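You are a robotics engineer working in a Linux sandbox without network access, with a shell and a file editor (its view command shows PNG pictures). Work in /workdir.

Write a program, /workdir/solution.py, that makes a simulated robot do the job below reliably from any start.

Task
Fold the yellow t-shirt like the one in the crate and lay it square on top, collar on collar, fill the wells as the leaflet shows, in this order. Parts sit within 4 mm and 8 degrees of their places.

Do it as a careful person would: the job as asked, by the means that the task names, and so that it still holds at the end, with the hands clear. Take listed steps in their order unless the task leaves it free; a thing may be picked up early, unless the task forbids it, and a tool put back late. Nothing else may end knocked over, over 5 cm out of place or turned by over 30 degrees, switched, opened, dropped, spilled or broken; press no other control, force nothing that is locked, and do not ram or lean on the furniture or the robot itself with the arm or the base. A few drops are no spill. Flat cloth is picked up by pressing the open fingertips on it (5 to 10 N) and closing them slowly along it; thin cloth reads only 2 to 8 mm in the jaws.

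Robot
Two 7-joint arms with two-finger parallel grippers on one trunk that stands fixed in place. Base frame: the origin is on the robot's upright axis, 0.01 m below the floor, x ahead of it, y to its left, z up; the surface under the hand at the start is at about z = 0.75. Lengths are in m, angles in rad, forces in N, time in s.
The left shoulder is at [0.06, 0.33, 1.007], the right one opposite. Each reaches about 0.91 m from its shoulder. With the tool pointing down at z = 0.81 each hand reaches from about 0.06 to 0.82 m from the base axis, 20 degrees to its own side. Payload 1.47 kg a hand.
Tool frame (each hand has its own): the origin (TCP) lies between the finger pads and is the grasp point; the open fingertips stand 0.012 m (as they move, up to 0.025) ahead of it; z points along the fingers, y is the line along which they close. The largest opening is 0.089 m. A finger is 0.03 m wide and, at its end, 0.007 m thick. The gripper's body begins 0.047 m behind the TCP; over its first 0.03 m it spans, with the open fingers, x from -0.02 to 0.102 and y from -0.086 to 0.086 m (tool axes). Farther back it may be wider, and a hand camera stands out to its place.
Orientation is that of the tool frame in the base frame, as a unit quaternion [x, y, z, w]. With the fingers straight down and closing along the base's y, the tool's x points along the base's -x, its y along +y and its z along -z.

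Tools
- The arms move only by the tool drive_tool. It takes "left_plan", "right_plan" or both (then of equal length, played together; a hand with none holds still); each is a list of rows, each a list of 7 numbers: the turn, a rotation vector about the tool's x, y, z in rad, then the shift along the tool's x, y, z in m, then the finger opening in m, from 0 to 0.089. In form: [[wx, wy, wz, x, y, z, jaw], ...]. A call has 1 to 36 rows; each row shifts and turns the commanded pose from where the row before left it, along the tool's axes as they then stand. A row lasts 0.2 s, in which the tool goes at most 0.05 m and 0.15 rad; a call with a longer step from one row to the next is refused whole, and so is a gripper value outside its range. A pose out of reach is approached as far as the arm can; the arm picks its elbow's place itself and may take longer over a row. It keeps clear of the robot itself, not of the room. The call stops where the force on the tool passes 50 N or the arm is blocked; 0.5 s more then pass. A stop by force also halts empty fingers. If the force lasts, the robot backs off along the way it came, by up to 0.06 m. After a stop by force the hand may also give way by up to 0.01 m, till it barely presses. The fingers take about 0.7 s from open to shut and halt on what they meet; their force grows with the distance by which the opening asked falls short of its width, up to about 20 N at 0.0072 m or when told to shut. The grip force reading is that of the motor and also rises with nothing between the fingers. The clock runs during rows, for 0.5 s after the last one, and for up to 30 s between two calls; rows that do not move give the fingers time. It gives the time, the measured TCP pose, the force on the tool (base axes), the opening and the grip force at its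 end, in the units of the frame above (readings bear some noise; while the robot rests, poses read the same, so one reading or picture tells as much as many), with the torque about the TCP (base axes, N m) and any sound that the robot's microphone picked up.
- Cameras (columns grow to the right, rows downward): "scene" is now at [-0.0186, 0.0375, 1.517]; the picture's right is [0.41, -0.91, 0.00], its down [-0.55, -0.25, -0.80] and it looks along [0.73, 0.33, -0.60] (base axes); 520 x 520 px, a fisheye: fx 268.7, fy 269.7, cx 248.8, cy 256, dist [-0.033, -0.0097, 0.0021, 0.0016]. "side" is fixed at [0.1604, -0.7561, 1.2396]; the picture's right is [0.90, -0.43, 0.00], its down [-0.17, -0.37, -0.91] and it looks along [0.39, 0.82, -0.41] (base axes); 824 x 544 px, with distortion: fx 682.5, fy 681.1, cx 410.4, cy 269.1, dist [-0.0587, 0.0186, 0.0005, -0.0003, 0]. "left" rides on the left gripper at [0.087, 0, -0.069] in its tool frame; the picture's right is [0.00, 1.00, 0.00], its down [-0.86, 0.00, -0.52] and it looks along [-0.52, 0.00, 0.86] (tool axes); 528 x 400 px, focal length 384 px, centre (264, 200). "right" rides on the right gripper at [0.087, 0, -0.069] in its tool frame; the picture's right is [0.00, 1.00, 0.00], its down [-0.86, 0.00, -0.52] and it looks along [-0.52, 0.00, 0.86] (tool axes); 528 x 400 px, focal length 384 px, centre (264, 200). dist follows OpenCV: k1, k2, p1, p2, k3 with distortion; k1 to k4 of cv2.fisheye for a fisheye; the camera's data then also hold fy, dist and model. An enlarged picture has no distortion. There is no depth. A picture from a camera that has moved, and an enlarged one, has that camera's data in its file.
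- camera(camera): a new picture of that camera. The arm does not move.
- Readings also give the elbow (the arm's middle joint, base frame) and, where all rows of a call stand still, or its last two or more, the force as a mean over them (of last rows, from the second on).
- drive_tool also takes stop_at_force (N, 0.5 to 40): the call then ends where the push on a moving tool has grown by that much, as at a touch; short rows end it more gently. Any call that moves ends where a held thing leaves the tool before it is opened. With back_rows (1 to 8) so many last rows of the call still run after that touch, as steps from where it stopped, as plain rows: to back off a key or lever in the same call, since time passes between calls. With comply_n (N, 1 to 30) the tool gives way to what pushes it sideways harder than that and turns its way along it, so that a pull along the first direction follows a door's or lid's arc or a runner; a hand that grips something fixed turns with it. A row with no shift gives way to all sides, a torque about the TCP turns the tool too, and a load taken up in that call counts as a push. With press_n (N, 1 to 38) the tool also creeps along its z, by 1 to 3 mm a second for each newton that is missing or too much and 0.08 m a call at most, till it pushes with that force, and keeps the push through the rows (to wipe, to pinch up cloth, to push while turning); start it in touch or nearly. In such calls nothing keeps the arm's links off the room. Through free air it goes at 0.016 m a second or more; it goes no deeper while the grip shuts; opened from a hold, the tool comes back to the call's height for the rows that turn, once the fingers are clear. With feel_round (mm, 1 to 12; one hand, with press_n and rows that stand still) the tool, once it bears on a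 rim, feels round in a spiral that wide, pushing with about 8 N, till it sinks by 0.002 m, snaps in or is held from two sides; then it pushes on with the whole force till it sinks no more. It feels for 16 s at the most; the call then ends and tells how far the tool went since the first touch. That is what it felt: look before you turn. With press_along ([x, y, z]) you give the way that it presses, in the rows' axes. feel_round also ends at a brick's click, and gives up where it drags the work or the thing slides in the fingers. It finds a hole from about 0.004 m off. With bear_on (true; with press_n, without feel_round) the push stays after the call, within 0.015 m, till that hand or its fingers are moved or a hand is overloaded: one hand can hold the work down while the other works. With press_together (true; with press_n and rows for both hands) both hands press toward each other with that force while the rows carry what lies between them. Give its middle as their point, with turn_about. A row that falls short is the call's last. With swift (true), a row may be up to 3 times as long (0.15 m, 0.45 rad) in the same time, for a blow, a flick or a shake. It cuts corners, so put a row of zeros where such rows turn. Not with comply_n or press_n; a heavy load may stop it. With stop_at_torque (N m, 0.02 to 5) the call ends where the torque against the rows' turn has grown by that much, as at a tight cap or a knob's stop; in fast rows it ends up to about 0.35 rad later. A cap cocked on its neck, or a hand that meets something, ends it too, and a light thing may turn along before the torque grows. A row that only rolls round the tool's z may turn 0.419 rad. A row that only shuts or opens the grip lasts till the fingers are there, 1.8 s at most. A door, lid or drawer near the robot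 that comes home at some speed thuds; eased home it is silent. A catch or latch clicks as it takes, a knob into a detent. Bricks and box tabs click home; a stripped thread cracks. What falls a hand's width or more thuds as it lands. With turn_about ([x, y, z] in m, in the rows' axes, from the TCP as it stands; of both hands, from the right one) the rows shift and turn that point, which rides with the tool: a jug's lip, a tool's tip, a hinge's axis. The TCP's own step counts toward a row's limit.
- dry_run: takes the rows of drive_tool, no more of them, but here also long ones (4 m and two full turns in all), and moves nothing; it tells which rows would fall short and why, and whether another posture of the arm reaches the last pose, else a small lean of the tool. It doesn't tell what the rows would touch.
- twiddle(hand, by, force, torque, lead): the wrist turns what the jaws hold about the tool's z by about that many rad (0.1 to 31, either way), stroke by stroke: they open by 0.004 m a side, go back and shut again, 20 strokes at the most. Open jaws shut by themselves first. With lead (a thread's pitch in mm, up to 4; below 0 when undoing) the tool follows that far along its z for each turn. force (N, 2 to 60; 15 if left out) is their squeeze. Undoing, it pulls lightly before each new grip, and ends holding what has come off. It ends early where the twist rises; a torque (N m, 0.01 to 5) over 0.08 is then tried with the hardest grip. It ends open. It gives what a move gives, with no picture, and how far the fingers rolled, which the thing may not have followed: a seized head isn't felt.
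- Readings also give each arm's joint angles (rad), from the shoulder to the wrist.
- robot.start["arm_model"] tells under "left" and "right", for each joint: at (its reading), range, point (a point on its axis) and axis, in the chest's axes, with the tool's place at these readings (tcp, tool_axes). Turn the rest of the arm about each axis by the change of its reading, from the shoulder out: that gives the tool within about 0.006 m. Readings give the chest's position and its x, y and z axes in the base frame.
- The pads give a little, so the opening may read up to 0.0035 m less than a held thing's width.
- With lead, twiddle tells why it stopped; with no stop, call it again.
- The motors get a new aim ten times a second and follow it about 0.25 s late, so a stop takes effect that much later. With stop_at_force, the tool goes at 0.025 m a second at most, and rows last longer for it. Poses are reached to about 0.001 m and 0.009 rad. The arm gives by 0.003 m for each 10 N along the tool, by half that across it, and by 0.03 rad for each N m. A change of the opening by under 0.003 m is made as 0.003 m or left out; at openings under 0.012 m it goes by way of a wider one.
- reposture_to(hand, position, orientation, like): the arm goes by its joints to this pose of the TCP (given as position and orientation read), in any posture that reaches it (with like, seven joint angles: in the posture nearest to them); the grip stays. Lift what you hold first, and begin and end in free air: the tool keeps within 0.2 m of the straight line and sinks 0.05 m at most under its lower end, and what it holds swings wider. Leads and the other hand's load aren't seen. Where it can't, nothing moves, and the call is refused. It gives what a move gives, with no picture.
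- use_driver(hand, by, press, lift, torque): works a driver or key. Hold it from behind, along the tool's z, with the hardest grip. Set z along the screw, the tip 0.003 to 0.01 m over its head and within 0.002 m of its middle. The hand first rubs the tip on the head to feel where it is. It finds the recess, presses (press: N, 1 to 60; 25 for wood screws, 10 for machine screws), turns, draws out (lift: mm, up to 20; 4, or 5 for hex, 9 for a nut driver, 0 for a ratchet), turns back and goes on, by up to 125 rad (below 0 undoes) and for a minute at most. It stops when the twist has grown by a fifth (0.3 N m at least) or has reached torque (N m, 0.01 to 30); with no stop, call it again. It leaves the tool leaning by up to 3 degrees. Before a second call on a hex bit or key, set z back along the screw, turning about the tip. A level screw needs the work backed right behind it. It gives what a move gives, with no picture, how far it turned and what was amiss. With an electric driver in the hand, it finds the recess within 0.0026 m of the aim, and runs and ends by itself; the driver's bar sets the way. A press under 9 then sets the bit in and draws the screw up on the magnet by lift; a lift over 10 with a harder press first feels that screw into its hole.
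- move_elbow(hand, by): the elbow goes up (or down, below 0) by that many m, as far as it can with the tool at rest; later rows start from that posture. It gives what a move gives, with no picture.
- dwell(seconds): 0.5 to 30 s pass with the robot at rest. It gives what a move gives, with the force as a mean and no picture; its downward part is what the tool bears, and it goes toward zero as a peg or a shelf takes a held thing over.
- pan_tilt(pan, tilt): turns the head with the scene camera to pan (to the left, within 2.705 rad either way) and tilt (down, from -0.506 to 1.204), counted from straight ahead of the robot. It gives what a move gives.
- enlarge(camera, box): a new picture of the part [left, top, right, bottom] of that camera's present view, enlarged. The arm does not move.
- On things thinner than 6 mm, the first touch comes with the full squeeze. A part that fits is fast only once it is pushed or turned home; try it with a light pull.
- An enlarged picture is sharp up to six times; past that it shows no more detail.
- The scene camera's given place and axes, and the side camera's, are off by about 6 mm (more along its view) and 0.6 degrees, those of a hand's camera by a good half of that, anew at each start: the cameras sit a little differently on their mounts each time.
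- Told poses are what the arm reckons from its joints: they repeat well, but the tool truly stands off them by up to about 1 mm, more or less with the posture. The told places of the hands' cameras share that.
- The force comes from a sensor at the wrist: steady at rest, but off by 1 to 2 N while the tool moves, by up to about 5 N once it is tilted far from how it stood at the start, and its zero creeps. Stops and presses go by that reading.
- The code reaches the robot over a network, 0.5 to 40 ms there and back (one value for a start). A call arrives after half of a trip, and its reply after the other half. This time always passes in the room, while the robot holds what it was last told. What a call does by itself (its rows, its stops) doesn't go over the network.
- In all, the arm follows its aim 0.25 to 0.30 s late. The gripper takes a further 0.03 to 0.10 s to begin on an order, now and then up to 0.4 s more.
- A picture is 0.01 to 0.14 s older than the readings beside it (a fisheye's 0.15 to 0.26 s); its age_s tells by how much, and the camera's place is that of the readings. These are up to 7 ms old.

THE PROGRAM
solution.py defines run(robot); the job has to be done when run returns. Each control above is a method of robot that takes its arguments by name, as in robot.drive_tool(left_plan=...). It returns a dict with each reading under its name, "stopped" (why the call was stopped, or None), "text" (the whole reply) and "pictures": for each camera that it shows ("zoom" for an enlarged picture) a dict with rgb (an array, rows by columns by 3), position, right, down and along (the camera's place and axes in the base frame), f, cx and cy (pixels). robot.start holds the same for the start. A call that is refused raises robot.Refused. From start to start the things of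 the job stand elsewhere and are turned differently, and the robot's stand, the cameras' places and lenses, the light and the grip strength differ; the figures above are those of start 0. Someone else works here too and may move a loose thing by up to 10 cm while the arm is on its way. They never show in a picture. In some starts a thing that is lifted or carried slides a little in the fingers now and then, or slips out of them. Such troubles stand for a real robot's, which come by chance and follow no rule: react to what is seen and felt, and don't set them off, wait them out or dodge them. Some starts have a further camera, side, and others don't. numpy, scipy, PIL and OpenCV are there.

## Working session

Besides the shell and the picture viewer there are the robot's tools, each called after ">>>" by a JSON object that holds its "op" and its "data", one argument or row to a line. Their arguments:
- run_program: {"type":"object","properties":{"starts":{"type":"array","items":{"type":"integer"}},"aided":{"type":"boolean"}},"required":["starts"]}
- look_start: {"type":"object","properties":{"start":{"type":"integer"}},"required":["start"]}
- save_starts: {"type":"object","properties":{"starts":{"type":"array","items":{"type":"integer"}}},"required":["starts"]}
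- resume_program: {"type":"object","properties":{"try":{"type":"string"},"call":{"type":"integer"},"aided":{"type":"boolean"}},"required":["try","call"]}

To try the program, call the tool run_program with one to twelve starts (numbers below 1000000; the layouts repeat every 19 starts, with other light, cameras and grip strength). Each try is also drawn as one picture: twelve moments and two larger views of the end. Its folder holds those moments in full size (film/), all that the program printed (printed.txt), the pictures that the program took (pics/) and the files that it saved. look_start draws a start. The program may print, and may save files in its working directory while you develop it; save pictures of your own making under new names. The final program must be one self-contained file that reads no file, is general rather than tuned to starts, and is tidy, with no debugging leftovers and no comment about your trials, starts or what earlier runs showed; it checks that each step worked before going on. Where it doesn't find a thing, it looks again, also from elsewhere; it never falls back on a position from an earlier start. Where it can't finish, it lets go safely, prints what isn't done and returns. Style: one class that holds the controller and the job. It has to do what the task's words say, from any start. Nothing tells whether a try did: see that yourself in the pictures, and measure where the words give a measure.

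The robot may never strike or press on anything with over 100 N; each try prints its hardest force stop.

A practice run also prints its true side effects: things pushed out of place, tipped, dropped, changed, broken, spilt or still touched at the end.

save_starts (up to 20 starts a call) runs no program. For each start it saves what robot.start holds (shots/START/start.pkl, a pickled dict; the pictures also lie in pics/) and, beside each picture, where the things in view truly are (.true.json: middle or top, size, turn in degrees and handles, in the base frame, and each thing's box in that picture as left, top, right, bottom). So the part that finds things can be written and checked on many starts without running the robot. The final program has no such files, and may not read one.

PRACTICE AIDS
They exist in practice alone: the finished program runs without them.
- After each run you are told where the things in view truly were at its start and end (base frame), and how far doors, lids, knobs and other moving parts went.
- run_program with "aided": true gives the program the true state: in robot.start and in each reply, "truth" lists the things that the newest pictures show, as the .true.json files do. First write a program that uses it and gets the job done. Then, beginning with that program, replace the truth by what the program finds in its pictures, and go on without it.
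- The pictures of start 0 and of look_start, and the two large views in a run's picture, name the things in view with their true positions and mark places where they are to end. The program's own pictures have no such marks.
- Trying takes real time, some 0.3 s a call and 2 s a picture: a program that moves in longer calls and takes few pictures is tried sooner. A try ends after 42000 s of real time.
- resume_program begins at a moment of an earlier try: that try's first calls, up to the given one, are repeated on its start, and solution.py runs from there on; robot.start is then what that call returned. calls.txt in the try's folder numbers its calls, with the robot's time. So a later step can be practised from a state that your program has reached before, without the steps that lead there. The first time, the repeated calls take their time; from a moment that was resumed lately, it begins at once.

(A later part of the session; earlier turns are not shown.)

```bash
cd /workdir && cat src/45_cloth.py | head -c 29000
```

```text
    # ------------------------------------------------------------------ handling the shirt

    def level_way(self, h, places, z, yaw, jaw, lean=0.0):
        """Heading and lean, near those asked, that put both fingertips evenly on each of the places."""
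        options = sorted((abs(turn) + 1.5 * abs(other - lean), yaw + turn, other)
                         for turn in np.arange(-0.6, 0.61, 0.1) for other in np.arange(-0.4, 1.11, 0.05))
        for _, yaw, lean in options:
            ways = [self.tips_at(xy, z, tool(yaw, lean), jaw) for xy in places]
            if all(self.stretch(h, *way[:2]) < WRIST_REACH and self.clearance(way, self.obstacles('shirt')) > -0.003 for way in ways):
                return yaw, lean
        raise RuntimeError('the shirt is out of reach')

    def touch(self, ways, force, clear=0.12):
        """Set fingertips down near way points, one hand after the other. Gives the way points that press with force."""
        self.travel({h: (p + UP * 0.018, R, jaw) for h, (p, R, jaw) in ways.items()}, clear)
        pressed = {}
        for h, (p, R, jaw) in ways.items():
            idle = self.load(h)
            self.go(h, (p - UP * 0.006, R, jaw), step=0.004, stop_at_force=3)
            pressed[h] = self.pose(h)[0] - UP * np.clip(force - self.load(h) + idle, -8, force) * 0.0003, R, jaw
            self.note('touch', h, self.pose(h)[0] - p, self.load(h) - idle)
        return pressed

    def pinch(self, grips, jaw=0.05, cant=0.0, z=0.0):
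        """Pinch up cloth at {hand: (place, heading of the tool)}. Gives the headings used."""
        poses = {h: self.level_way(h, [xy], z, yaw, jaw, cant) for h, (xy, yaw) in grips.items()}
        cloth = self.bench[self.cloth]

        def way(h, deeper):
            xy, (yaw, lean) = grips[h][0], poses[h]
            inside = unit(cloth[np.argsort(norm(cloth - xy))[:600]].mean(0) - xy)
            return self.tips_at(xy + deeper * inside + np.clip(0.04 * lean, -0.009, 0.009) * ray(yaw), z, tool(yaw, lean), jaw)

        for force, deeper in ((5, 0.0), (7, 0.012), (9, 0.024)):
            ways = self.touch({h: way(h, deeper) for h in grips if h not in self.holding}, force)
            self.move({h: [(p, R, jaw), (p - R.apply(UP) * (self.tip(0) - self.tip(jaw)), R, 0.0)] for h, (p, R, _) in ways.items()})
            self.note('pinch', {h: (np.round(grips[h][0], 3).tolist(), np.round(poses[h], 2).tolist(), self.width(h)) for h in grips})
            self.holding |= {h for h in ways if self.width(h) > 0.0007}
            if self.holding >= set(grips):
                return {h: poses[h][0] for h in grips}
        raise RuntimeError('the fingers have missed the cloth')

    def lead(self, ways, **options):
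        """Move with cloth in the fingers, and check that it is still there."""
        self.move(ways, **options)
        self.note('lead', [(np.round(self.pose(h)[0] - ways[h][-1][0], 3).tolist(), self.width(h), np.round(self.last[h + '_joint angles'], 1).tolist()) for h in ways])
        if min(map(self.width, ways)) < 0.0004:
            raise RuntimeError('the cloth has slipped from the fingers')

    def let_go(self, *hands, jaw=0.03):
        self.holding -= set(hands)
        self.move({h: [self.shifted(h, UP * z, jaw) for z in (0.002, 0.004, 0.09)] for h in hands})

    def abreast(self, span, yaws, *stops, cant=0.0):
        """Way points for both hands, span apart, at stops (frame of their middle, height, least lean)."""
        def way(h, frame, z, lean):
            xy = outward(np.array(frame), [0, SIDE[h] * span / 2])
            for yaw in np.linspace(frame[2] + yaws[h], self.bearing(h, xy), 16)[:8]:
                turned = self.over(h, xy, z, yaw, 0.0, lean, cant)
                if self.clearance(turned, self.obstacles('shirt')) > 0.004:
                    break
            return turned

        return {h: [way(h, *stop) for stop in stops] for h in HANDS}

    def fan_out(self, place, yaw, twist):
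        """Lift the shirt by a tip till it hangs free, turn it, and lay it out toward the left.
        Gives the points that it then covers."""
        yaw = self.pinch(dict(left=(place, yaw)), 0.06)['left']
        y, turned = self.line, 0.2 + twist
        self.lead(dict(left=[self.over('left', xy, z, yaw + share * (turned - yaw)) for xy, z, share in (
            (place, 0.1, 0), ((place + [0.14, y]) / 2, 0.45, 0.3), ((0.08, y + 0.04), 0.58, 0.65), ((0.238, y - 0.21), 0.58, 1))]), rest=4)
        self.lead(dict(left=[self.over('left', xy, z, turned) for xy, z in (
            ((0.226, y + 0.03), 0.29), ((0.214, y + 0.27), 0.04), ((0.21, y + 0.35), 0.012))]), step=0.1)
        self.let_go('left')
        return self.observe((0.22, self.line + 0.08))

    def spread(self, grips):
        """Take the shirt by both cuffs, stretch it, and lay it out toward the robot as far as the bench's edge."""
        yaws, y, square = self.pinch(grips), self.line, dict(left=0.0, right=0.0)
        (left, _), (right, _) = (grips[h] for h in HANDS)
        frame = at((left + right) / 2, heading(left - right) - np.pi / 2)
        ways = self.abreast(min(0.44, norm(left - right)), {h: yaws[h] - frame[2] for h in HANDS}, (frame, 0.1, 0))
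        self.lead({h: ways[h] + high for h, high in self.abreast(0.43, square, ((0.2, y, 0), 0.43, 0)).items()})
        self.lead(self.abreast(0.53, square, ((0.2, y, 0), 0.43, 0)), stop_at_force=3)
        span = norm(self.fingertips('left') - self.fingertips('right')) - 0.015
        self.note('span', span)
        cramped = self.depth('right', y - span / 2 - 0.08, 0.89) < 0.31
        y -= np.clip(2 * (self.distance('right', (0.35, y - span / 2)) - 0.85), 0, 0.03 if cramped else 0.08)
        if self.print_shows(np.array([0.2, y, 0.38])):
            stops = ((0.195, 0.18, 0.4), (0.065, 0.05, 0.4), (0.03, 0.012, 0.3))
        else:
            stops = ((0.195, 0.2, 0.4), (0.05, 0.115, 0.3), (0.15, 0.01, 0.3), (0.03, 0.008, 0.3))
        if cramped:
            self.toss(self.abreast(span, square, ((self.depth('right', y - span / 2, 0.865), y, 0), 0.41, 0)))
        else:
            self.lead(self.abreast(span, square, ((0.385, y, 0), 0.4, 0)), rest=3, slack=0.04)
            stops = ((0.375, 0.36, 0), *stops)
        self.lead(self.abreast(span, square, *(((x, y, 0), z, lean) for x, z, lean in stops)))
        self.let_go(*HANDS)

    def toss(self, ways):
        """Swing the hanging shirt toward way points, so that its hem lands farther off than the hands reach."""
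        def offset(*shifts):
            return {h: [(p + [x, 0, z], R, jaw) for x, z in shifts] for h, ((p, R, jaw),) in ways.items()}

        self.lead(offset((-self.V['stroke'], 0)), rest=8)
        t = self.last['time']
        self.lead(offset(*self.V['toss']), step=0.149)
        self.note('TOSS', self.last['time'] - t)
        self.snap('toss')

    def brush_open(self, frame):
        """Hold the shirt down with one hand and brush its turned-back top over the bench's edge with the other."""
        bearing = self.bearing('right', (0.25, frame[1] - 0.09))
        pin = outward(frame, [0.25 - frame[0], -0.09 if bearing > 0.35 else -0.14])
        pin -= max(0.0, self.distance('right', pin) - 0.865) * ray(bearing)
        self.go('right', self.touch(dict(right=self.over('right', pin, 0.0, bearing, 0.024, 0.8)), 5)['right'])
        self.holding.add('right')
        for x, y in ((0.168, 0), (0.118, 0.11), (0.108, -0.08)):
            start = outward(frame, [x - frame[0], y])
            start[0] -= max(0.0, 0.13 - inward(at(pin, bearing), start)[1]) / np.sin(bearing)
            if start[0] < 0.02:
                continue
            end = np.array([-0.025, start[1] + 0.3 * y])
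            ways = [self.over('left', xy, z, np.pi / 2, 0.016) for xy, z in ((start, 0.05), (start, 0.008), (end, 0.008))]
            self.travel(dict(left=ways[0]), 0.07)
            self.go('left', *ways[1:], step=0.025, slack=0.05)
        self.holding.clear()
        self.move({h: [self.shifted(h, UP * 0.1)] for h in HANDS})

    def slide_cloth(self, place, goal, turn):
        """Press open fingertips on the shirt and slide it over the bench."""
        yaw, lean = self.level_way('left', [place, goal], 0.0, 0.0, 0.085)
        way = self.touch(dict(left=self.tips_at(place, 0.0, tool(yaw - turn, lean), 0.085)), 7)['left']
        p, R, jaw = self.tips_at(goal, 0.0, tool(yaw, lean), 0.085)
        self.go('left', way, (at(p[:2], way[0][2]), R, jaw), step=0.015, rest=1)
        self.go('left', self.shifted('left', UP * 0.15))

    def open_top(self):
        """Where the shirt's body lies flat, open its top and draw it onto the bench. Gives what fit_shirt gives."""
        frame, body, top = self.fit_shirt()
        self.note('FIT', frame, body, top)
        if body > 0.02 or frame[0] > HEM - 0.04:
            return frame, body, top
        self.brush_open(frame)
        goal = np.array([HEM, max(frame[1], self.line - 0.02)])
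        inset = [max(0.09, self.distance('left', goal) - 0.83), 0.0]
        self.slide_cloth(outward(frame, np.negative(inset)), goal - inset, -frame[2])
        self.observe((0.24, self.line))
        return self.fit_shirt()

    def unfold(self):
        """Bring the shirt to lie flat on its face, with its collar toward the robot. Gives its frame."""
        self.observe((0.22, self.line + 0.12))
        fans, respread = cycle(((1, 0.0), (1, -np.pi), (-1, 0.0))), False
        for attempt in range(self.V.get('rounds', 12)):
            frame, body, top = self.open_top()
            self.note('FIT', frame, body, top)
            cloth, face_up = self.bench[self.cloth], body < 0.02 and self.face_up()
            if body < 0.015 and top < 0.03 and not face_up:
                return frame
            respread = body < 0.02 and not face_up and not respread
            if respread:
                self.spread({h: self.tip_of(cloth, SIDE[h]) for h in HANDS})
            else:
                side, twist = (-1, 0.0) if face_up else next(fans) if attempt else (0, -np.pi)
                fan = self.fan_out(*self.tip_of(cloth, side) if side else self.loose_end(cloth), twist)
                for _ in range(4):
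                    if norm(fan - fan[fan[:, 1].argmax()]).max() < 0.49:
                        fan = self.fan_out(*self.tip_of(fan, -1), 0.0)
                self.spread(self.fan_tips(fan))
            self.observe((0.2, self.line))
        raise RuntimeError('the shirt does not come to lie flat')

    def fold_over(self, start, end, stroke):
        """Pinch the cloth's edge, lay it over in an arc and stroke it down."""
        yaw, lean = self.level_way('left', [start, end], 0.0, wrap(heading(end - start) + np.pi / 2, np.pi), 0.05)
        self.pinch(dict(left=(start, yaw)), cant=lean)
        R, top = self.pose('left')[1], 0.42 * norm(end - start)
        self.lead(dict(left=[self.tips_at(start + share * (end - start), 0.013 + rise * top, R, 0.0)
                             for share, rise in ((0.04, 0.25), (0.18, 0.65), (0.5, 1), (0.82, 0.5), (1, 0))]))
        if stroke:
            self.holding.clear()
            on = end + 0.035 * unit(end - start)
            self.go('left', *(self.tips_at(xy, z, R, 0.024) for xy, z in ((end, 0.012), (end, 0.011), (on, 0.011), (on, 0.08))), step=0.03)
        else:
            self.let_go('left')

    def next_fold(self, frame, shirt, side, first):
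        """Start and end of the next fold of one side of the shirt, whose points are given with that side toward +y,
        and whether it is the sleeve's. None once the side is straight."""
        def in_reach(x, y):
            return x - max(0.0, self.distance('left', outward(frame, [x, side * y])) - 0.855)

        (x, edge), hem = shirt[np.argmax(shirt @ [0.05, 1])], shirt[np.argmax(shirt @ [1, 1]), 0]
        sleeve = not first and x < -0.25 and edge > 0.16
        if sleeve:
            x, end = shirt[np.argmax(shirt @ [-0.3, 1]), 0] + 0.035, (-0.304, -0.028)
        elif edge + 0.05 * x > 0.107:
            x = in_reach(hem - 0.025 if first else min(x, hem - 0.025), edge)
            end = in_reach(x - (hem + 0.005) * (x > hem - 0.06) - 0.015 * first, 0.048), 0.048
        else:
            return None
        return np.array([(x, shirt[abs(shirt[:, 0] - x) < 0.006, 1].max() - 0.008), end]), sleeve

    def fold_sides(self, frame):
        """Fold in the hem's corner, the sleeve and whatever else lies too far out, on one side and then on the other.
        The opposite edge tells how far the shirt's middle line has crept meanwhile."""
        def flank(side):
            x, y = inward(frame, self.bench[self.cloth]).T
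            return side * np.array([np.max(side * y * (abs(x - row) < 0.01)) for row in rows])

        rows, creep = np.linspace(-0.24, -0.04, 5), np.zeros(5)
        for side in (1, -1):
            opposite = flank(-side) - creep
            for n in range(5):
                x, y = inward(frame, self.bench[self.cloth]).T
                fold = self.next_fold(frame, np.stack([x, side * (y - np.interp(x, rows, creep))], 1), side, n == 0)
                if fold is None:
                    break
                (x, y), sleeve = fold[0].T, fold[1]
                self.fold_over(*outward(frame, np.stack([x, side * y + np.interp(x, rows, creep)], 1)), sleeve)
                self.observe((0.24, frame[1]))
                creep = np.clip(flank(-side) - opposite, -0.035, 0.035)
        length, width = self.box(self.bench[self.cloth])[1]
        self.note('STRIP', length, width)
        if length < 0.42 or not 0.16 < width < 0.25:
            raise RuntimeError('the sides have not folded straight')

    def near_corners(self, inset, depth):
        """The frame between the near corners of the cloth, so far from its sides and its end, and their distance."""
        cloth = self.bench[self.cloth]
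        frame, size = self.box(cloth)
        x, y = inward(frame, cloth).T
        across = y[abs(x + size[0] / 2 - 0.05) < 0.01]
        span = max(np.ptp(across) - 2 * inset, 0.135)
        left, right = (outward(frame, [x[abs(y - across.mean() - side * (span / 2 - 0.01)) < 0.005].min() + depth,
                                       across.mean() + side * span / 2]) for side in (1, -1))
        return at((left + right) / 2, heading(left - right) - np.pi / 2), span

    def pinch_abreast(self, frame, span, jaw, cant=0.0):
        self.pinch({h: (outward(frame, [0, SIDE[h] * span / 2]), frame[2] + OUTWARD[h]) for h in HANDS}, jaw, cant)

    def draw_depth(self, y):
        """How far toward the robot the hands can draw the shirt along a line across the bench."""
        x = self.shoulder('left')[0]
        return max(-0.14, x + 0.65 * (self.depth('left', y + 0.075, 0.27) - x))

    def shift_strip(self, y):
        """Slide the folded strip sideways by turns at its two ends, till it lies near a line across the bench."""
        for _ in range(8):
            cloth = self.bench[self.cloth]
            ends = [cloth[abs(cloth[:, 0] - x) < 0.02].mean(0) for x in np.percentile(cloth[:, 0], [22, 78])]
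            place = max(ends, key=lambda end: abs(end[1] - y))
            if abs(place[1] - y) < 0.03:
                break
            self.slide_cloth(place, place + [0, np.clip(y - place[1], -0.09, 0.09)], 0.0)
            self.observe((0.24, place[1]))

    def fold_in_half(self):
        """Take the strip by both shoulders, draw it back until its hem is in reach, and lay the shoulders on the hem.
        What the hands lack in room to draw back, they make up by lifting."""
        y = self.box(self.bench[self.cloth])[0][1]
        if abs(y - self.fold_line) > 0.05:
            self.shift_strip(self.fold_line)
        y = y if 0 < y - self.fold_line < 0.05 and self.distance('right', (0.27, y - 0.075)) < 0.83 else self.fold_line
        grip, span = self.near_corners(0.018, 0.014)
        back = self.draw_depth(y)
        lack = max(0.0, back + 0.426 - self.depth('right', y - 0.075, 0.885))
        self.pinch_abreast(grip, span, 0.06)
        arc = (0, 0.04 + 1.3 * lack), (0.035 - 0.1 * lack, 0.077 + 0.8 * lack), (0.13 - 0.4 * lack, 0.11 + 0.3 * lack), (0.31 - lack, 0.11)
        self.lead(self.abreast(span, OUTWARD, (grip, 0.02 + 0.3 * grip[0], 0), *(((back + on, y, 0), z, 0) for on, z in arc)), rest=1)
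        hem = self.find_hem(back + 0.33 - lack)
        self.note('HEM', hem, back, lack)
        stops = [(at(outward(hem, [x, 0]), hem[2]), z, 0) for x, z in ((-0.045, 0.06), (-0.02, 0.02))]
        self.lead(self.abreast(span, OUTWARD, *stops), step=0.04, slack=0.04)
        self.let_go(*HANDS)
        if hem[0] < 0.25:
            self.slide_cloth(outward(hem, [-0.07, 0]), np.array([0.195, y + 0.02]), -hem[2])
        self.find_packet()

    def lay_aside(self, h):
        """Lift the held shirt clear of everything and put it down in a heap on the free part of the bench."""
        ys = self.line + np.array(dict(left=(0.05, 0.28), right=(-0.1, -0.1))[h])
        stops = (self.fingertips(h)[:2], 0.5), ((0.2, ys[0]), 0.55), ((0.2, ys[1]), 0.05)
        self.go(h, *(self.over(h, xy, z, self.yaw(h)) for xy, z in stops), slack=np.inf)

    def fetch_shirt(self):
        """Take the shirt away from the crate, whether it lies in it or beside it."""
        if self.cloth is None:
            self.cloth = beyond(self.pile(), PILE[2:], self.bench) < 0
            self.pinch(dict(left=(outward(self.pile(), [-0.06, 0.06]), 0.0)), 0.06, z=PILE_TOP + 0.005)
        else:
            self.pinch(dict(left=self.loose_end(self.observe((0.22, self.line)))), 0.06)
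        self.lay_aside('left')
        self.let_go('left')
        self.observe((0.22, self.line + 0.12))

    def lay_on_pile(self):
        """Take the folded shirt by the corners of its fold and lay it on the one in the crate, collar first."""
        frame, size = self.find_packet()
        grip, span = self.near_corners(0.035, 0.017)
        self.pinch_abreast(grip, span, 0.07)
        self.folded = False
        size[0] = np.clip(size[0], 0.235, 0.26)
        pile, hang = at(outward(self.pile(), [0.015, 0.001]), self.crate[2]), size[0] - 0.041

        def stop(base, x, z):
            return at(outward(base, [size[0] / 2 + x, 0]), base[2]), z, 0.0

        high = hang + RIM + 0.03
        self.lead(self.abreast(span, OUTWARD, stop(frame, -hang, 0.04), stop(frame, -0.5 * hang, high),
                               *(stop(pile, x, high) for x in (-0.03, -0.01, -0.005, -0.005)),
                               *(stop(pile, -0.009 - back * hang, PILE_TOP + 0.012 + rise * hang)
                                 for back, rise in ((-0.02, 1), (0.2, 0.82), (0.6, 0.5), (0.95, 0.12), (1, 0)))), step=0.07)
        self.holding.clear()
        back = at(-ray(pile[2]), 0.0)
        self.move({h: [self.shifted(h, back * x + UP * z, 0.024) for x, z in ((0.005, 0.006), (0.01, 0.008), (0.03, 0.008), (0.025, 0.09))]
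                   for h in HANDS}, 0.03)
        self.cloth = None
        if not self.lies_square():
            self.end()
            raise RuntimeError('the shirt does not lie square on the other')
```

```bash
cd /workdir && cat src/06_shapes.py src/10_motion.py
```

```text
def outline(*shapes):
    """Points and normals' headings along circles (x, y, diameter) and rectangles (x, y, length, width)."""
    points, normals = [], []
    for x, y, *size in shapes:
        if len(size) == 1:
            angles = np.linspace(0, 2 * np.pi, 48, endpoint=False)
            points.append([x, y] + size[0] / 2 * ray(angles))
        else:
            angles = np.repeat(np.arange(4) * np.pi / 2, 12)
            along = np.tile(np.linspace(-0.88, 0.88, 12), 4)[:, None] * ray(angles + np.pi / 2)
            points.append([x, y] + (ray(angles) + along) * size / 2)
        normals.append(angles)
    return np.concatenate(points), np.concatenate(normals)


def beyond(frame, size, points):
    """How far points lie outside a circle or rectangle of this size; below 0 inside it."""
    points = inward(frame, points)
    if len(size) == 1:
        return norm(points) - size[0] / 2
    out = abs(points) - np.divide(size, 2)
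    return norm(np.maximum(out, 0)) + np.minimum(out.max(-1), 0)




class Packer:
    """Controller and job. Once the bench is found, x runs from its front edge to the back,
    y from the crate's left wall to the left and z from its top upward."""

    def __init__(self, robot):
        self.robot = robot
        self.last = robot.start
        self.model = robot.start.get('arm_model')
        self.origin = np.array([0.0, 0.0, 0.745])
        self.axes = Rotation.identity()
        self.jaw = {h: WIDE for h in HANDS}
        self.holding = set()
        self.parked = set(HANDS)
        self.mount = {h: np.zeros(6) for h in HANDS}
        self.greys = {h: [] for h in HANDS}
        self.crate = None
        self.berths = []
        self.line = self.fold_line = None
        self.bench = grid([-0.02, -0.3], [0.6, 0.82], CELL)
        self.shots = []
        self.cloth = None
        self.folded = False
        self.parts = {}
        self.ruled_out = []
        self.done = []

    # ------------------------------------------------------------------ moving

    def note(self, *words):
        print('[%.0f]' % self.last['time'], *[np.round(w, 4) if isinstance(w, (np.ndarray, float, np.floating)) else w for w in words], flush=True)

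    def local(self, point):
        return self.axes.inv().apply(np.asarray(point, float) - self.origin)

    def pose(self, h):
        return self.local(self.last[h + '_position']), self.axes.inv() * Rotation.from_quat(self.last[h + '_orientation'])

    def width(self, h):
        return self.last[h + '_grip_width']

    def load(self, h):
        return self.last[h + '_wrist_force'][2]

    def shoulder(self, h):
        return self.local([0.06, 0.33 if h == 'left' else -0.33, 1.007])

    def bearing(self, h, point):
        return heading(np.asarray(point)[:2] - self.shoulder(h)[:2])

    def distance(self, h, point):
        return float(norm(np.asarray(point)[:2] - self.shoulder(h)[:2]))

    def depth(self, h, y, reach):
        """How far along a line across the bench a hand gets with this reach."""
        x, dy = self.shoulder(h)[:2] - [0, y]
        return x + np.sqrt(max(0.0, reach ** 2 - dy ** 2))

    def stretch(self, h, p, R):
        """How far the wrist is from the shoulder with the tool at this pose."""
        z = R.apply(UP)
        v = p - WRIST * z - self.shoulder(h)
        return float(np.hypot(v @ z, norm(v - (v @ z) * z) - 0.076))

    @staticmethod
    def tip(jaw):
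        """How far the fingertips stand ahead of the TCP at this opening."""
        return np.sqrt(0.055 ** 2 - (jaw / 2 - 0.009) ** 2) - 0.030

    def fingertips(self, h):
        p, R = self.pose(h)
        return p + R.apply(UP * self.tip(self.jaw[h]))

    def tips_at(self, xy, z, R, jaw):
        """The way point that has the fingertips over xy, their lowest corner at height z."""
        low = abs(R.apply([0.015, 0, 0])[2]) + abs(R.apply([0, jaw / 2 + 0.004, 0])[2])
        return at(xy, z + low) - R.apply(UP * self.tip(jaw)), R, jaw

    def over(self, h, xy, z, yaw, jaw=0.0, lean=0.0, cant=0.0):
        """Like tips_at, with the tool leaning from or toward the shoulder as much as the reach asks for."""
        yaw = np.clip(yaw, self.bearing(h, xy) - 2.8, self.bearing(h, xy) + 2.8)
        for lean in np.arange(lean - 4 * max(0.0, 0.27 - self.distance(h, xy)), 1.7, 0.03):
            way = self.tips_at(xy, z, tilt(lean, self.bearing(h, xy)) * tool(yaw, cant), jaw)
            if self.stretch(h, *way[:2]) < WRIST_REACH - 0.006 or lean > 1.0 + 2.5 * z:
                break
        return way

    def yaw(self, h):
        """Heading of the tool's camera side, counted so that it lies within the wrist's turn."""
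        p, R = self.pose(h)
        return self.yaw_of(h, p, R)

    def yaw_of(self, h, p, R):
        q = R.as_quat()
        return self.bearing(h, p) + wrap(2 * np.arctan2(q[1], q[0]) - self.bearing(h, p))

    def rows(self, ways, step, turn):
        """Rows of drive_tool that lead through way points (position, orientation, opening)."""
        now = {h: (*self.pose(h), self.jaw[h]) for h in ways}
        rows = {h: [] for h in ways}
        for goals in zip(*ways.values()):
            goals = dict(zip(ways, goals))
            spin = {h: (now[h][1].inv() * goals[h][1]).as_rotvec() for h in ways}
            n = int(max(max(norm(goals[h][0] - now[h][0]) / step, norm(spin[h]) / turn) for h in ways)) + 1
            for h in ways:
                (p, R, jaw), (q, _, opening) = now[h], goals[h]
                for i in range(n):
                    shift = (R * Rotation.from_rotvec(spin[h] * i / n)).inv().apply((q - p) / n)
                    gap = np.clip(jaw + (opening - jaw) * (i + 1) / n, 0, WIDE)
                    rows[h].append([float(x) for x in (*spin[h] / n, *shift, gap)])
            now = goals
        return rows

    def move(self, ways, step=0.048, rest=0, slack=0.02, **options):
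        """Drive through way points, {hand: [way, ...]}. Tells whether a stop that was asked for ended it.
        Raises RuntimeError where something held is lost, or the arm is stopped otherwise or falls short."""
        swift = step > 0.05
        if swift:
            options['swift'] = True
        rows = self.rows(ways, step, 0.4 if swift else 0.148)
        for h in ways:
            rows[h] += [[0.0] * 6 + rows[h][-1][6:]] * rest
        for first in range(0, len(rows[h]), 36):
            plans = {h + '_plan': rows[h][first:first + 36] for h in ways}
            self.last = self.robot.drive_tool(**plans, **options)
            self.jaw.update({h: plans[h + '_plan'][-1][6] for h in ways})
            why = self.last['stopped']
            if not why:
                continue
            if 'left the tool' in why and not self.holding & set(ways):
                return self.move({h: w[-1:] for h, w in ways.items()}, step, rest, slack, **options)
            if 'asked' in why:
                return True
            raise RuntimeError(why)
        if not all(self.arrived(h, ways[h][-1]) for h in ways):
            self.last = self.robot.dwell(seconds=0.5)
        for h in ways:
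            if norm(self.pose(h)[0] - ways[h][-1][0]) > slack:
                self.note('SHORT', h, ways[h][-1][0], self.pose(h)[0], self.last[h + '_joint angles'])
                raise RuntimeError('the %s arm falls short' % h)
        return False

    def go(self, h, *ways, **options):
        return self.move({h: list(ways)}, **options)

    def shifted(self, h, by, jaw=None):
        p, R = self.pose(h)
        return p + by, R, self.jaw[h] if jaw is None else jaw

    def arrived(self, h, way, within=0.004):
        p, R = self.pose(h)
        return norm(p - way[0]) < within and (R.inv() * way[1]).magnitude() < 0.06

    def posture(self, h, way):
        """Joint angles that reach a way point with the elbow up and the forearm hardly rolled."""
        arm = self.model[h]
        goal = self.axes.apply(way[0]) + self.origin - self.last['chest position']

        def misses(angles):
            p, R = np.array(arm['tcp']), Rotation.from_matrix(np.transpose(arm['tool_axes']))
            for point, axis, by in reversed(list(zip(arm['point'], arm['axis'], angles - arm['at']))):
                turn = Rotation.from_rotvec(by * unit(axis))
                p, R = point + turn.apply(p - point), turn * R
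            return [*p - goal, *0.3 * ((self.axes * way[1]).inv() * R).as_rotvec(), 0.01 * angles[2], 0.006 * angles[4]]

        swing, roll = heading(goal - arm['point'][0]), self.bearing(h, way[0]) - self.yaw_of(h, *way[:2])
        guess = [-SIDE[h] * swing, 0.2, 0, 1.6, 0, 0.8, -SIDE[h] * np.clip(roll, -3, 3)]
        return least_squares(misses, guess, bounds=np.transpose(arm['range']), max_nfev=15).x

    def swing(self, h, way):
        """Go toward a way point by the joints wherever a straight move would twist the arm out of its posture."""
        now, like = self.last[h + '_joint angles'], self.posture(h, way)
        if (min(abs(now[1]), abs(like[1])) > 0.25 and now[1] * like[1] > 0
                and max(abs(now[k] - like[k]) for k in (2, 4)) < 0.9 and abs(now[6] - like[6]) < 4):
            return
        try:
            self.last = self.robot.reposture_to(hand=h, position=(self.axes.apply(way[0]) + self.origin).tolist(),
                                                orientation=(self.axes * way[1]).as_quat().tolist(), like=like.tolist())
        except self.robot.Refused as e:
            self.note('REFUSED', h, e, now, like)
            return
        if self.last['stopped']:
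            raise RuntimeError(self.last['stopped'])

    def travel(self, goals, clear=0.17, slack=0.008):
        """Take hands through free air to {hand: way}: up to a clear height, across, and down.
        A hand that has nothing to do is first put aside."""
        for h in set(HANDS) - set(goals) - self.parked - self.holding:
            self.park(h)
        self.parked -= set(goals)
        self.glide(goals, clear)
        if slack < np.inf and not all(self.arrived(h, goal) for h, goal in goals.items()):
            self.move({h: [goal] for h, goal in goals.items()}, rest=1, slack=slack)

    def glide(self, goals, clear=0.17):
        low = {h: [self.shifted(h, UP * (clear - self.pose(h)[0][2]))] for h in goals if self.pose(h)[0][2] < clear - 0.01}
        if low:
            self.move(low, 0.1, slack=0.05)
        ways = {}
        for h, (q, S, jaw) in goals.items():
            top = at(q[:2], max(q[2], clear))
            self.swing(h, (at(q[:2], max(q[2], 0.18)), S))
            p, R = self.pose(h)
            a, b = self.yaw(h), self.yaw_of(h, q, S)
            leans = [(X * tool(y).inv()).as_rotvec() for X, y in ((R, a), (S, b))]
            middle = Rotation.from_rotvec(np.mean(leans, 0)) * tool((a + b) / 2)
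            ways[h] = [((p + top) / 2, middle, jaw), (top, S, jaw), (q, S, jaw)]
        self.move(ways, 0.13, slack=np.inf)

    def rest_pose(self, h):
        out = SIDE[h] * 0.5 - self.axes.as_rotvec()[2]
        return at(self.shoulder(h)[:2] + 0.36 * ray(out), 0.33), tool(out, 0.2), WIDE

    def park(self, *hands):
        self.glide({h: self.rest_pose(h) for h in hands})
        self.parked |= set(hands)

    # ------------------------------------------------------------------ pictures

    def picture(self, h):
        """A picture of a hand's camera, with what is needed to project into it."""
        shot = self.robot.camera(camera=h)['pictures'][h]
        return self.balanced(dict(hand=h, rgb=shot['rgb'], f=shot['f'], position=np.array(shot['position']),
                                  centre=np.array([shot['cx'], shot['cy']]) - 0.5,
                                  axes=np.array([shot['right'], shot['down'], shot['along']]).T))

    def balanced(self, shot):
        """Take the camera's colour cast out of a picture, going by how it has shown the open grey fingers."""
        greys = self.greys[shot['hand']]
        if self.jaw[shot['hand']] == WIDE:
            patch = grid([0.45, 0.32], [0.5, 0.44], 0.005).reshape(-1, 2)
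            columns, rows = (np.concatenate([patch, patch * [-1, 1]]) * shot['f'] + shot['centre']).astype(int).T
            grey = shot['rgb'][rows, columns].mean(0) + 1
            greys.append(grey / grey[1])
        gain, level = [1.05, 1.0, 0.96] / np.median(greys, 0), shot['rgb'] / 255
        level *= gain + np.maximum(1 - gain, 0) * level ** 6
        return dict(shot, rgb=np.clip(255 * level + 0.5, 0, 255).astype(np.uint8))

    def camera(self, shot):
        """Place and axes of a picture's camera, corrected for how it sits on its mount."""
        mount = self.mount[shot['hand']]
        axes = self.axes.inv().as_matrix() @ shot['axes'] @ Rotation.from_rotvec(mount[3:]).as_matrix()
        return self.local(shot['position'] + shot['axes'] @ mount[:3]), axes

    def project(self, shot, points):
        eye, axes = self.camera(shot)
        v = (points - eye) @ axes
        return (shot['f'] * v[..., :2] / np.maximum(v[..., 2:], 1e-3) + shot['centre']).astype(np.float32)

    def sight(self, shot, pixels):
        """The camera's place and the directions in which it sees these pixels."""
        eye, axes = self.camera(shot)
        v = at((pixels - shot['centre']) / shot['f'], 1.0) @ axes.T
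        return eye, v / norm(v)[..., None]

    @staticmethod
    def unhidden(shot):
        """1 where the open fingers do not cover the picture."""
        seen = np.ones(shot['rgb'].shape[:2], np.float32)
        finger = np.array([[1.2, 0.8], [1.2, 0.6], [0.60, 0.10], [0.38, 0.10], [0.30, 0.34], [0.36, 0.8]])
        for side in (1, -1):
            cv2.fillPoly(seen, [(finger * [side, 1] * shot['f'] + shot['centre']).astype(np.int32)], 0)
        return seen

    def sample(self, shot, image, points):
        """What an image made from this picture holds at a 2-D array of points."""
        return cv2.remap(image, self.project(shot, points), None, cv2.INTER_LINEAR)

    def view_pose(self, h, point, distance, yaw, slant, around):
        """The pose that looks at a point from as near to this slant as the arm allows."""
        for slant in sorted(np.arange(-0.3, 1.2, 0.02), key=lambda s: abs(s - slant)):
            swing = tilt(slant, self.bearing(h, point)) * tilt(around, self.bearing(h, point) + np.pi / 2)
            R = swing * tool(yaw, LENS_TILT)
            p = point + swing.apply(UP * distance) - R.apply(LENS)
            ahead = (p - R.apply(UP * WRIST) - self.shoulder(h))[:2] @ ray(self.bearing(h, point))
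            if ahead > 0.16 and self.stretch(h, p, R) < WRIST_REACH - 0.015:
                break
        return p, R, WIDE

    def look(self, h, xy, distance, turn=0.0, slant=0.0, z=0.0, around=0.0):
        """Take a picture of a place, the camera's side turned by so much from straight away from the shoulder.
        The view slants away from the shoulder, and by around to the left."""
        way = self.view_pose(h, at(xy, z), distance, self.bearing(h, xy) + turn, slant, around)
        self.travel({h: way}, slack=np.inf)
        self.go(h, self.shifted(h, 0))
        return self.picture(h)

    def look_around(self, point, distance):
        return [self.look(self.nearer(point), point[:2], distance, 0.0, slant, point[2], around)
                for slant, around in ((0.75, 0), (0.15, 0.55), (-0.3, 0), (0.15, -0.55))]

    def nearer(self, xy):
        return min(HANDS, key=lambda h: self.distance(h, xy))
```

```bash
cd /workdir && cat src/30_parts.py
```

```text
    # ------------------------------------------------------------------ handling the parts and the crate

    def well(self, name):
        return at(outward(self.crate, PARTS[name].well[:2]), self.crate[2])

    def pile(self):
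        return at(outward(self.crate, PILE[:2]), self.crate[2])

    def obstacles(self, but=None):
        """Frame, footprint and height of what stands on the bench."""
        things = [(self.crate, CRATE[2:], RIM), (self.pile(), np.add(PILE[2:], 0.02), PILE_TOP + 0.035 * ('shirt' in self.done))]
        if self.cloth is not None and but != 'shirt':
            things.append((*self.box(self.bench[self.cloth]), 0.08))
        return things + [(frame, PARTS[name].size, PARTS[name].height + FLOOR * (name in self.done))
                         for name, frame in self.parts.items() if name != but]

    def clearance(self, way, things):
        """The least distance between the gripper at a way point and the bench or these obstacles."""
        p, R, jaw = way
        hull = [(x, side * (jaw / 2 + y), z) for x in (-0.016, 0, 0.016) for side in (1, -1)
                for y, z in ((0, self.tip(jaw)), (0.008, self.tip(jaw)), (0.014, 0), (0.024, -0.022), (0.041, -0.047))]
        hull += [(x, y, z) for y in (-0.04, 0, 0.04)
                 for x, z in ((-0.02, -0.047), (0.04, -0.047), (0.102, -0.047), (0.115, -0.075), (-0.04, -0.08), (-0.045, -0.12))]
        hull = p + R.apply(hull)
        return np.min([hull[:, 2]] + [np.maximum(beyond(frame, size, hull[:, :2]), hull[:, 2] - top) for frame, size, top in things])

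    def grip_way(self, name, xy, base, yaw, lean, play):
        """The way point that has the fingers round the upper end of a part standing at xy."""
        part = PARTS[name]
        R = tool(yaw, lean)
        pads = self.tips_at(xy, base + max(part.height - 0.04, 0.029), R, part.size[-1])[0] + R.apply(UP * 0.006)
        return at(xy, pads[2]) - R.apply(UP * 0.006), R, min(part.size[-1] + play, WIDE)

    def plan_grip(self, name, goal, base):
        """The hand, the lean, and the tool's headings at a part and at its goal that suit best."""
        plans, things = [], self.obstacles(name)
        for h in HANDS:
            for lean in np.arange(0, 1.1, 0.1):
                ends = []
                for frame, z, play in ((self.parts[name], 0.0, 0.022), (goal, base, 0.01)):
                    options = [(9.0, 0.0)]
                    for yaw in frame[2] + np.arange(0, 6.28, np.pi / (1 if len(PARTS[name].size) > 1 else 12)):
                        turn = abs(wrap(yaw - self.bearing(h, frame)))
                        way = self.grip_way(name, frame[:2], z, yaw, lean, play)
                        if turn < 2.3 and self.stretch(h, *way[:2]) < WRIST_REACH - 0.008:
                            options.append((0.1 * turn + 150 * max(0.0, (0.001 if z else 0.008) - self.clearance(way, things)), yaw))
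                    ends.append(min(options))
                plans.append((ends[0][0] + ends[1][0] + lean + self.distance(h, goal), h, lean, ends[0][1], ends[1][1]))
        if min(plans)[0] > 4:
            raise RuntimeError('there is no way to grip the ' + name)
        return min(plans)[1:]

    def confirm(self, name, shots, within):
        """The frame in which close pictures show a part, if that is near enough to where it was."""
        frame = self.find_top(name, shots, self.parts[name])
        if frame is None:
            self.ruled_out.append(self.parts[name])
        if frame is None or norm(frame[:2] - self.parts[name][:2]) > within:
            raise RuntimeError('the %s is not where it was' % name)
        return frame

    def pick(self, name, h, yaw, lean):
        """Close a hand on a part, after a last look from just above it."""
        p, R, _ = self.grip_way(name, self.parts[name][:2], 0.0, yaw, lean, 0.022)
        self.travel({h: (p + UP * 0.1, R, WIDE)})
        self.confirm(name, [self.picture(h)], 0.005)
        self.grasp(name, h, p, R, PARTS[name].size[-1])

    def grasp(self, name, h, p, R, width):
        self.go(h, (p + UP * 0.045, R, width + 0.022))
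        if self.go(h, (p, R, width + 0.022), stop_at_force=4) or not self.arrived(h, (p, R)):
            self.note('ROUND', self.pose(h)[0] - p, self.last[h + '_wrist_force'], self.last['stopped'])
            raise RuntimeError('the fingers do not get round the ' + name)
        self.go(h, (p, R, width + 0.006), (p, R, width - 0.005), rest=1)
        self.note('grip', name, h, R.apply(UP), self.width(h), self.last[h + '_grip_force'])
        if abs(self.width(h) - width) > 0.004:
            raise RuntimeError('the %s is not in the fingers' % name)
        self.holding.add(h)

    def route(self, name, start, goal):
        """Points, with heights, that take a part to its goal as low as may be."""
        vias = np.vstack([grid([0.03, -0.53], [0.42, 0.64], 0.02).reshape(-1, 2), (start + goal) / 2])
        share = np.linspace(0, 1, 60)[:, None, None]
        path = np.concatenate([start + share * (vias - start), vias + share * (goal - vias)])
        room = norm(PARTS[name].size) / 2 + 0.015
        tops = np.max([top * (beyond(frame, size, path) < room) for frame, size, top in self.obstacles(name)], 0)
        best = np.argmin(8 * tops.max(0) + norm(vias - start) + norm(vias - goal) + 0.01 * norm(vias - vias[-1]))
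        path, tops = path[:, best], tops[:, best]
        steps = np.unique(np.cumsum(norm(np.diff(path, axis=0))) // 0.02, return_index=True)[1]
        return at(path, (tops - 2 * norm(path - path[:, None])).max(1) + 0.013)[[*steps, -1]]

    def carry(self, name, h, goal, yaws, lean, higher=0.0):
        start = self.parts[name][:2]
        path = self.route(name, start, goal[:2])
        ends = (self.bearing(h, xy) + wrap(yaw - self.bearing(h, xy)) for xy, yaw in zip((start, goal), yaws))
        self.go(h, *(self.grip_way(name, p[:2], p[2] + higher, yaw, lean, -0.005) for p, yaw in zip(path, np.linspace(*ends, len(path)))), step=0.03)

    def seat(self, name, h, goal, yaw, lean):
        """Lower the held part into its well; where it meets the edge, try again a little to the side."""
        def way(offset, z):
            return self.grip_way(name, goal[:2] + offset, z, yaw, lean, -0.005)

        def height():
            return self.pose(h)[0][2] - way(0, 0.0)[0][2]

        rings = [0.0014 * ring * ray(yaw + np.pi * (i // 2 / (3 * ring) + i % 2 + 1)) for ring in (1, 2) for i in range(6 * ring)]
        jams = 0
        for offset in [np.zeros(2)] + rings:
            self.go(h, way(offset, STRIP + 0.006), rest=1)
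            if not self.go(h, way(offset, STRIP - 0.007), step=0.0012, stop_at_force=2.5) or height() < STRIP - 0.004:
                self.go(h, way(offset, FLOOR - 0.003), step=0.002, stop_at_force=7)
                self.note('seated', offset, height(), self.last[h + '_wrist_force'])
                if height() < STRIP - 0.009:
                    return True
                jams += 1
            blocked = height() > STRIP + 0.003
            self.note('rim', offset, height())
            self.go(h, way(offset, max(height(), STRIP) + 0.006))
            if blocked or jams == 3:
                break
        return False

    def release(self, h, play):
        self.holding.discard(h)
        self.go(h, self.shifted(h, 0, min(self.width(h) + play, WIDE)), rest=1)
        self.go(h, self.shifted(h, UP * 0.06), step=0.03, slack=np.inf)

    def set_down(self, name, h, goal, way):
        p, R, jaw = way
        self.go(h, (p + UP * 0.018, R, jaw), step=0.03)
        self.go(h, (p - UP * 0.005, R, jaw), step=0.002, stop_at_force=3)
        self.parts[name] = goal
        self.release(h, 0.014)

    def awkwardness(self, h, way, things):
        """How badly a way point suits an arm, for its reach, the turn of its wrist and the room round the gripper."""
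        p, R, _ = way
        ahead = (p - R.apply(UP * WRIST) - self.shoulder(h))[:2] @ ray(self.bearing(h, p))
        turn = abs(self.yaw_of(h, p, R) - self.bearing(h, p))
        short = self.stretch(h, p, R) - WRIST_REACH + 0.01, 0.18 - ahead, turn - 2.7, 0.002 - self.clearance(way, things)
        return 150 * np.maximum(short, 0).sum() + 0.03 * turn ** 2 + 1 + R.apply(UP)[2] + abs(R.apply([0, 1, 0])[2])

    def plan_recovery(self, name, middle, turn, goal):
        """The hand, the width to grip, and way points to take a fallen part and to put it down at a goal:
        upright or, if the arm cannot turn it so far, on its side."""
        part, things, plans = PARTS[name], self.obstacles(name), []

        def way(middle, turn, yaw, lean, width):
            R, up = turn * tool(yaw, lean), max(part.height / 2 - 0.03, 0.004) * np.clip(4 * np.cos(lean) + 0.7, 0, 1)
            return middle + turn.apply(UP * up) - R.apply(UP * 0.006), R, width + 0.02

        for h, lean, across in product(HANDS, np.arange(-2.4, 2.5, 0.12), range(len(part.size))):
            width, depth = part.size[across - 1], part.size[across]
            takes, puts = [], []
            for yaw, lift in product(np.arange(0, 6.28, np.pi / (1 if len(part.size) > 1 else 24)), (0, 0.005, 0.01, 0.014)):
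                take = way(middle + UP * lift, turn, yaw + across * np.pi / 2, lean, width)
                if take[1].apply(UP)[2] < -0.35:
                    takes.append((self.awkwardness(h, take, things) + 40 * lift, take))
            for yaw, tipped in product(self.bearing(h, goal) + np.arange(-2.4, 2.5, 0.3), (0, 0.13, 0.26, np.pi / 2)):
                z = (part.height * np.cos(tipped) + depth * np.sin(tipped)) / 2
                put = way(at(goal[:2], z), tilt(-tipped * np.sign(lean), yaw), yaw, lean, width)
                if put[1].apply(UP)[2] < -0.35:
                    lengthwise = (tipped > 1) * abs(np.cos(yaw - self.bearing(h, goal)))
                    puts.append((self.awkwardness(h, put, things) + min(2 * tipped, 1.5) + lengthwise, put))
            if takes and puts:
                (cost, take), (more, put) = (min(options, key=lambda option: option[0]) for options in (takes, puts))
                plans.append((cost + more, h, width, take, put))
        cost, *plan = min(plans, key=lambda plan: plan[0])
        self.note('RECOVER', cost, plan[0], plan[2][1].apply(UP), plan[3][1].apply(UP), (plan[3][1] * plan[2][1].inv() * turn).apply(UP), goal)
        if cost > 4:
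            raise RuntimeError('there is no way to grip the ' + name)
        return plan

    def recover(self, name, middle, turn):
        """Take a part from however it lies or stands and set it upright on a free spot."""
        self.parts[name] = at(middle[:2], heading(turn.apply([1, 0, 0])))
        foot, upright = middle - UP * PARTS[name].height / 2, turn.apply(UP)[2] > 0.99
        if upright and norm(foot - at(self.well(name)[:2], FLOOR)) < 0.004:
            self.done.append(name)
        elif not upright or foot[2] > 0.006 or beyond(self.crate, CRATE[2:], foot[:2]) < 0:
            goal = self.free_spot(name, (0.05, middle[1]))
            h, width, (p, R, _), (q, S, _) = self.plan_recovery(name, middle, turn, goal)
            self.travel({h: (p + UP * 0.1, R, WIDE)})
            self.grasp(name, h, p, R, width)
            self.go(h, self.shifted(h, UP * 0.09), step=0.02)
            self.travel({h: (q + UP * 0.03, S, self.jaw[h])})
            self.set_down(name, h, goal, (q, S, self.jaw[h]))
            if (S * R.inv() * turn).apply(UP)[2] < 0.5:
                raise RuntimeError('the %s still lies on its side' % name)

    def intrusion(self, name, points):
        """How far a part standing at these points reaches into the room that the shirt and the crate need."""
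        rooms = [(np.array([0.3, self.line + 0.06, 0.0]), (0.8, 0.88))]
        for a, b in zip(self.berths, self.berths[1:]):
            rooms += [(frame, np.add(CRATE[2:], 0.016)) for frame in np.linspace(a, b, 4)[1:] if norm(a - b) > 0]
        return norm(PARTS[name].size) / 2 - np.min([beyond(frame, size, points) for frame, size in rooms], 0)

    def free_spot(self, name, near):
        """A place on the bench for a part, clear of everything."""
        spots = grid([0.05, -0.53], [0.36, 0.74], 0.01).reshape(-1, 2)
        room = np.min([beyond(frame, size, spots) for frame, size, _ in self.obstacles(name)], 0)
        cost = norm(spots - near) - 30 * np.minimum(room, 0.062)
        cost += 100 * np.maximum(self.intrusion(name, spots), -0.01) if self.berths else 0.0
        cost += 10 * np.min([[max(0.78, self.distance(h, spot), self.distance(h, self.parts[name])) for spot in spots] for h in HANDS], 0)
        return at(spots[cost.argmin()], 0.0)

    def move_part(self, name, goal=None):
        """One attempt to take a part to a place on the bench or, without one, into its well."""
        base = FLOOR if goal is None else 0.0
        h = self.plan_grip(name, self.well(name) if base else goal, base)[0]
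        if base:
            goal = self.locate_well(name, h)
        views = [self.look(h, self.parts[name][:2], 0.27, turn, 0.25, PARTS[name].height) for turn in (1.2, -1.2)]
        frame = self.parts[name] = self.confirm(name, views, 0.03)
        h, lean, *yaws = self.plan_grip(name, goal, base)
        self.pick(name, h, yaws[0], lean)
        self.carry(name, h, goal, yaws, lean)
        if not base:
            return self.set_down(name, h, goal, self.grip_way(name, goal[:2], 0.0, yaws[1], lean, -0.005))
        if not self.seat(name, h, goal, yaws[1], lean):
            self.parts[name] = goal
            self.carry(name, h, frame, yaws[::-1], lean, 0.02)
            self.set_down(name, h, frame, self.grip_way(name, frame[:2], 0.0, yaws[0], lean, -0.005))
            raise RuntimeError('the %s does not go into its well' % name)
        self.release(h, 0.011)

    def locate_well(self, name, h):
        for _ in range(2):
            shots = [self.look(h, self.well(name)[:2], 0.3, turn, 0.0, STRIP) for turn in (1.2, -1.2)]
            empty = [other for other in PARTS if other not in self.done][:2]
            wells = outline(*((*np.subtract(PARTS[other].well[:2], PARTS[name].well[:2]), *PARTS[other].well[2:]) for other in empty))
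            frame, score = next(self.matches(shots, {STRIP: wells}, self.well(name), 0.01, cell=0.0007))
            self.note('well', name, frame - self.well(name), score)
            if score > 0.35:
                self.crate = self.crate + frame - self.well(name)
                return frame
            self.locate_crate()
        raise RuntimeError('the well of the %s does not show' % name)

    def sits(self, name):
        """Whether a part is seen to stand on the floor of its well."""
        well = self.well(name)
        shots = [self.look(self.nearer(well), well[:2], 0.27, turn, slant, FLOOR + PARTS[name].height) for turn, slant in ((0.6, 0), (0, 0.6))]
        frame = self.find_top(name, shots, well, FLOOR)
        self.note('sits', name, None if frame is None else frame - well)
        return frame is not None and norm(frame[:2] - well[:2]) < 0.005

    def wall_grip(self, h, place, yaw, frames):
        """Way points that have a hand on a place of the crate's wall with the crate in each of these frames, or None."""
        for lean in np.arange(0, 1.0, 0.05):
            ways = [self.tips_at(outward(frame, place), 0.013, tool(frame[2] + yaw, lean), 0.0) for frame in frames]
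            if max(self.stretch(h, *way[:2]) for way in ways) < WRIST_REACH - 0.008:
                return ways
        return None

    def crate_grip(self, goal):
        """The hand on the wall, and way points from where the crate is toward a goal, as far as the hands reach."""
        hole, way = PARTS['coffee tin'].well, goal - self.crate
        near, left = np.add(CRATE[2:], CRATE_INSIDE[2:]) / [-4, 4]
        for share in np.arange(1, min(0.9, 0.03 / norm(way[:2])), -0.1):
            frames = self.crate, self.crate + share * way
            ways = dict(left=self.wall_grip('left', (hole[0], left), 0.0, frames),
                        right=[self.tips_at(outward(frame, hole[:2]), 0.014, tool(frame[2]), 0.026) for frame in frames])
            if ways['left'] and max(self.stretch('right', *pin[:2]) for pin in ways['right']) < WRIST_REACH:
                return 'left', ways
        for h in HANDS:
            grip = ((0.0, left), 0.0) if abs(way[1]) > 0.5 * abs(way[0]) else ((near, -0.02), -OUTWARD[h])
            ways = self.wall_grip(h, *grip, (self.crate, self.crate + min(1.0, 0.07 / norm(way[:2])) * way))
            if ways:
                return h, {h: ways}
        raise RuntimeError('the crate is out of reach')

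    def slide_crate(self, goal):
        """Slide the crate to a frame, with one hand on its wall and the fingers of the other in a well."""
        for _ in range(7):
            if norm(self.crate[:2] - goal[:2]) < 0.012:
                return
            h, ways = self.crate_grip(goal)
            self.travel({k: (w[0][0] + UP * 0.035, w[0][1], 0.024 if k == h else 0.014) for k, w in ways.items()})
            if self.move({k: [(*w[0][:2], self.jaw[k])] for k, w in ways.items()}, 0.004, stop_at_force=5):
                raise RuntimeError('the fingers do not get a hold on the crate')
            self.move({k: w[:1] for k, w in ways.items()}, rest=1)
            if not 0.004 < self.width(h) < 0.012:
                raise RuntimeError("the crate's wall is not in the fingers")
            stuck = self.move({k: w[1:] for k, w in ways.items()}, stop_at_force=18)
            self.note('slid', self.crate, stuck, [self.last[k + '_wrist_force'] for k in ways])
            self.move({k: [self.shifted(k, UP * z, 0.022) for z in (0, 0, 0.05)] for k in ways}, 0.03)
            self.crate = self.crate + at((self.pose(h)[0] - ways[h][0][0])[:2], 0.0)
            self.locate_crate()
            if stuck:
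                break
        raise RuntimeError('the crate does not slide')
```

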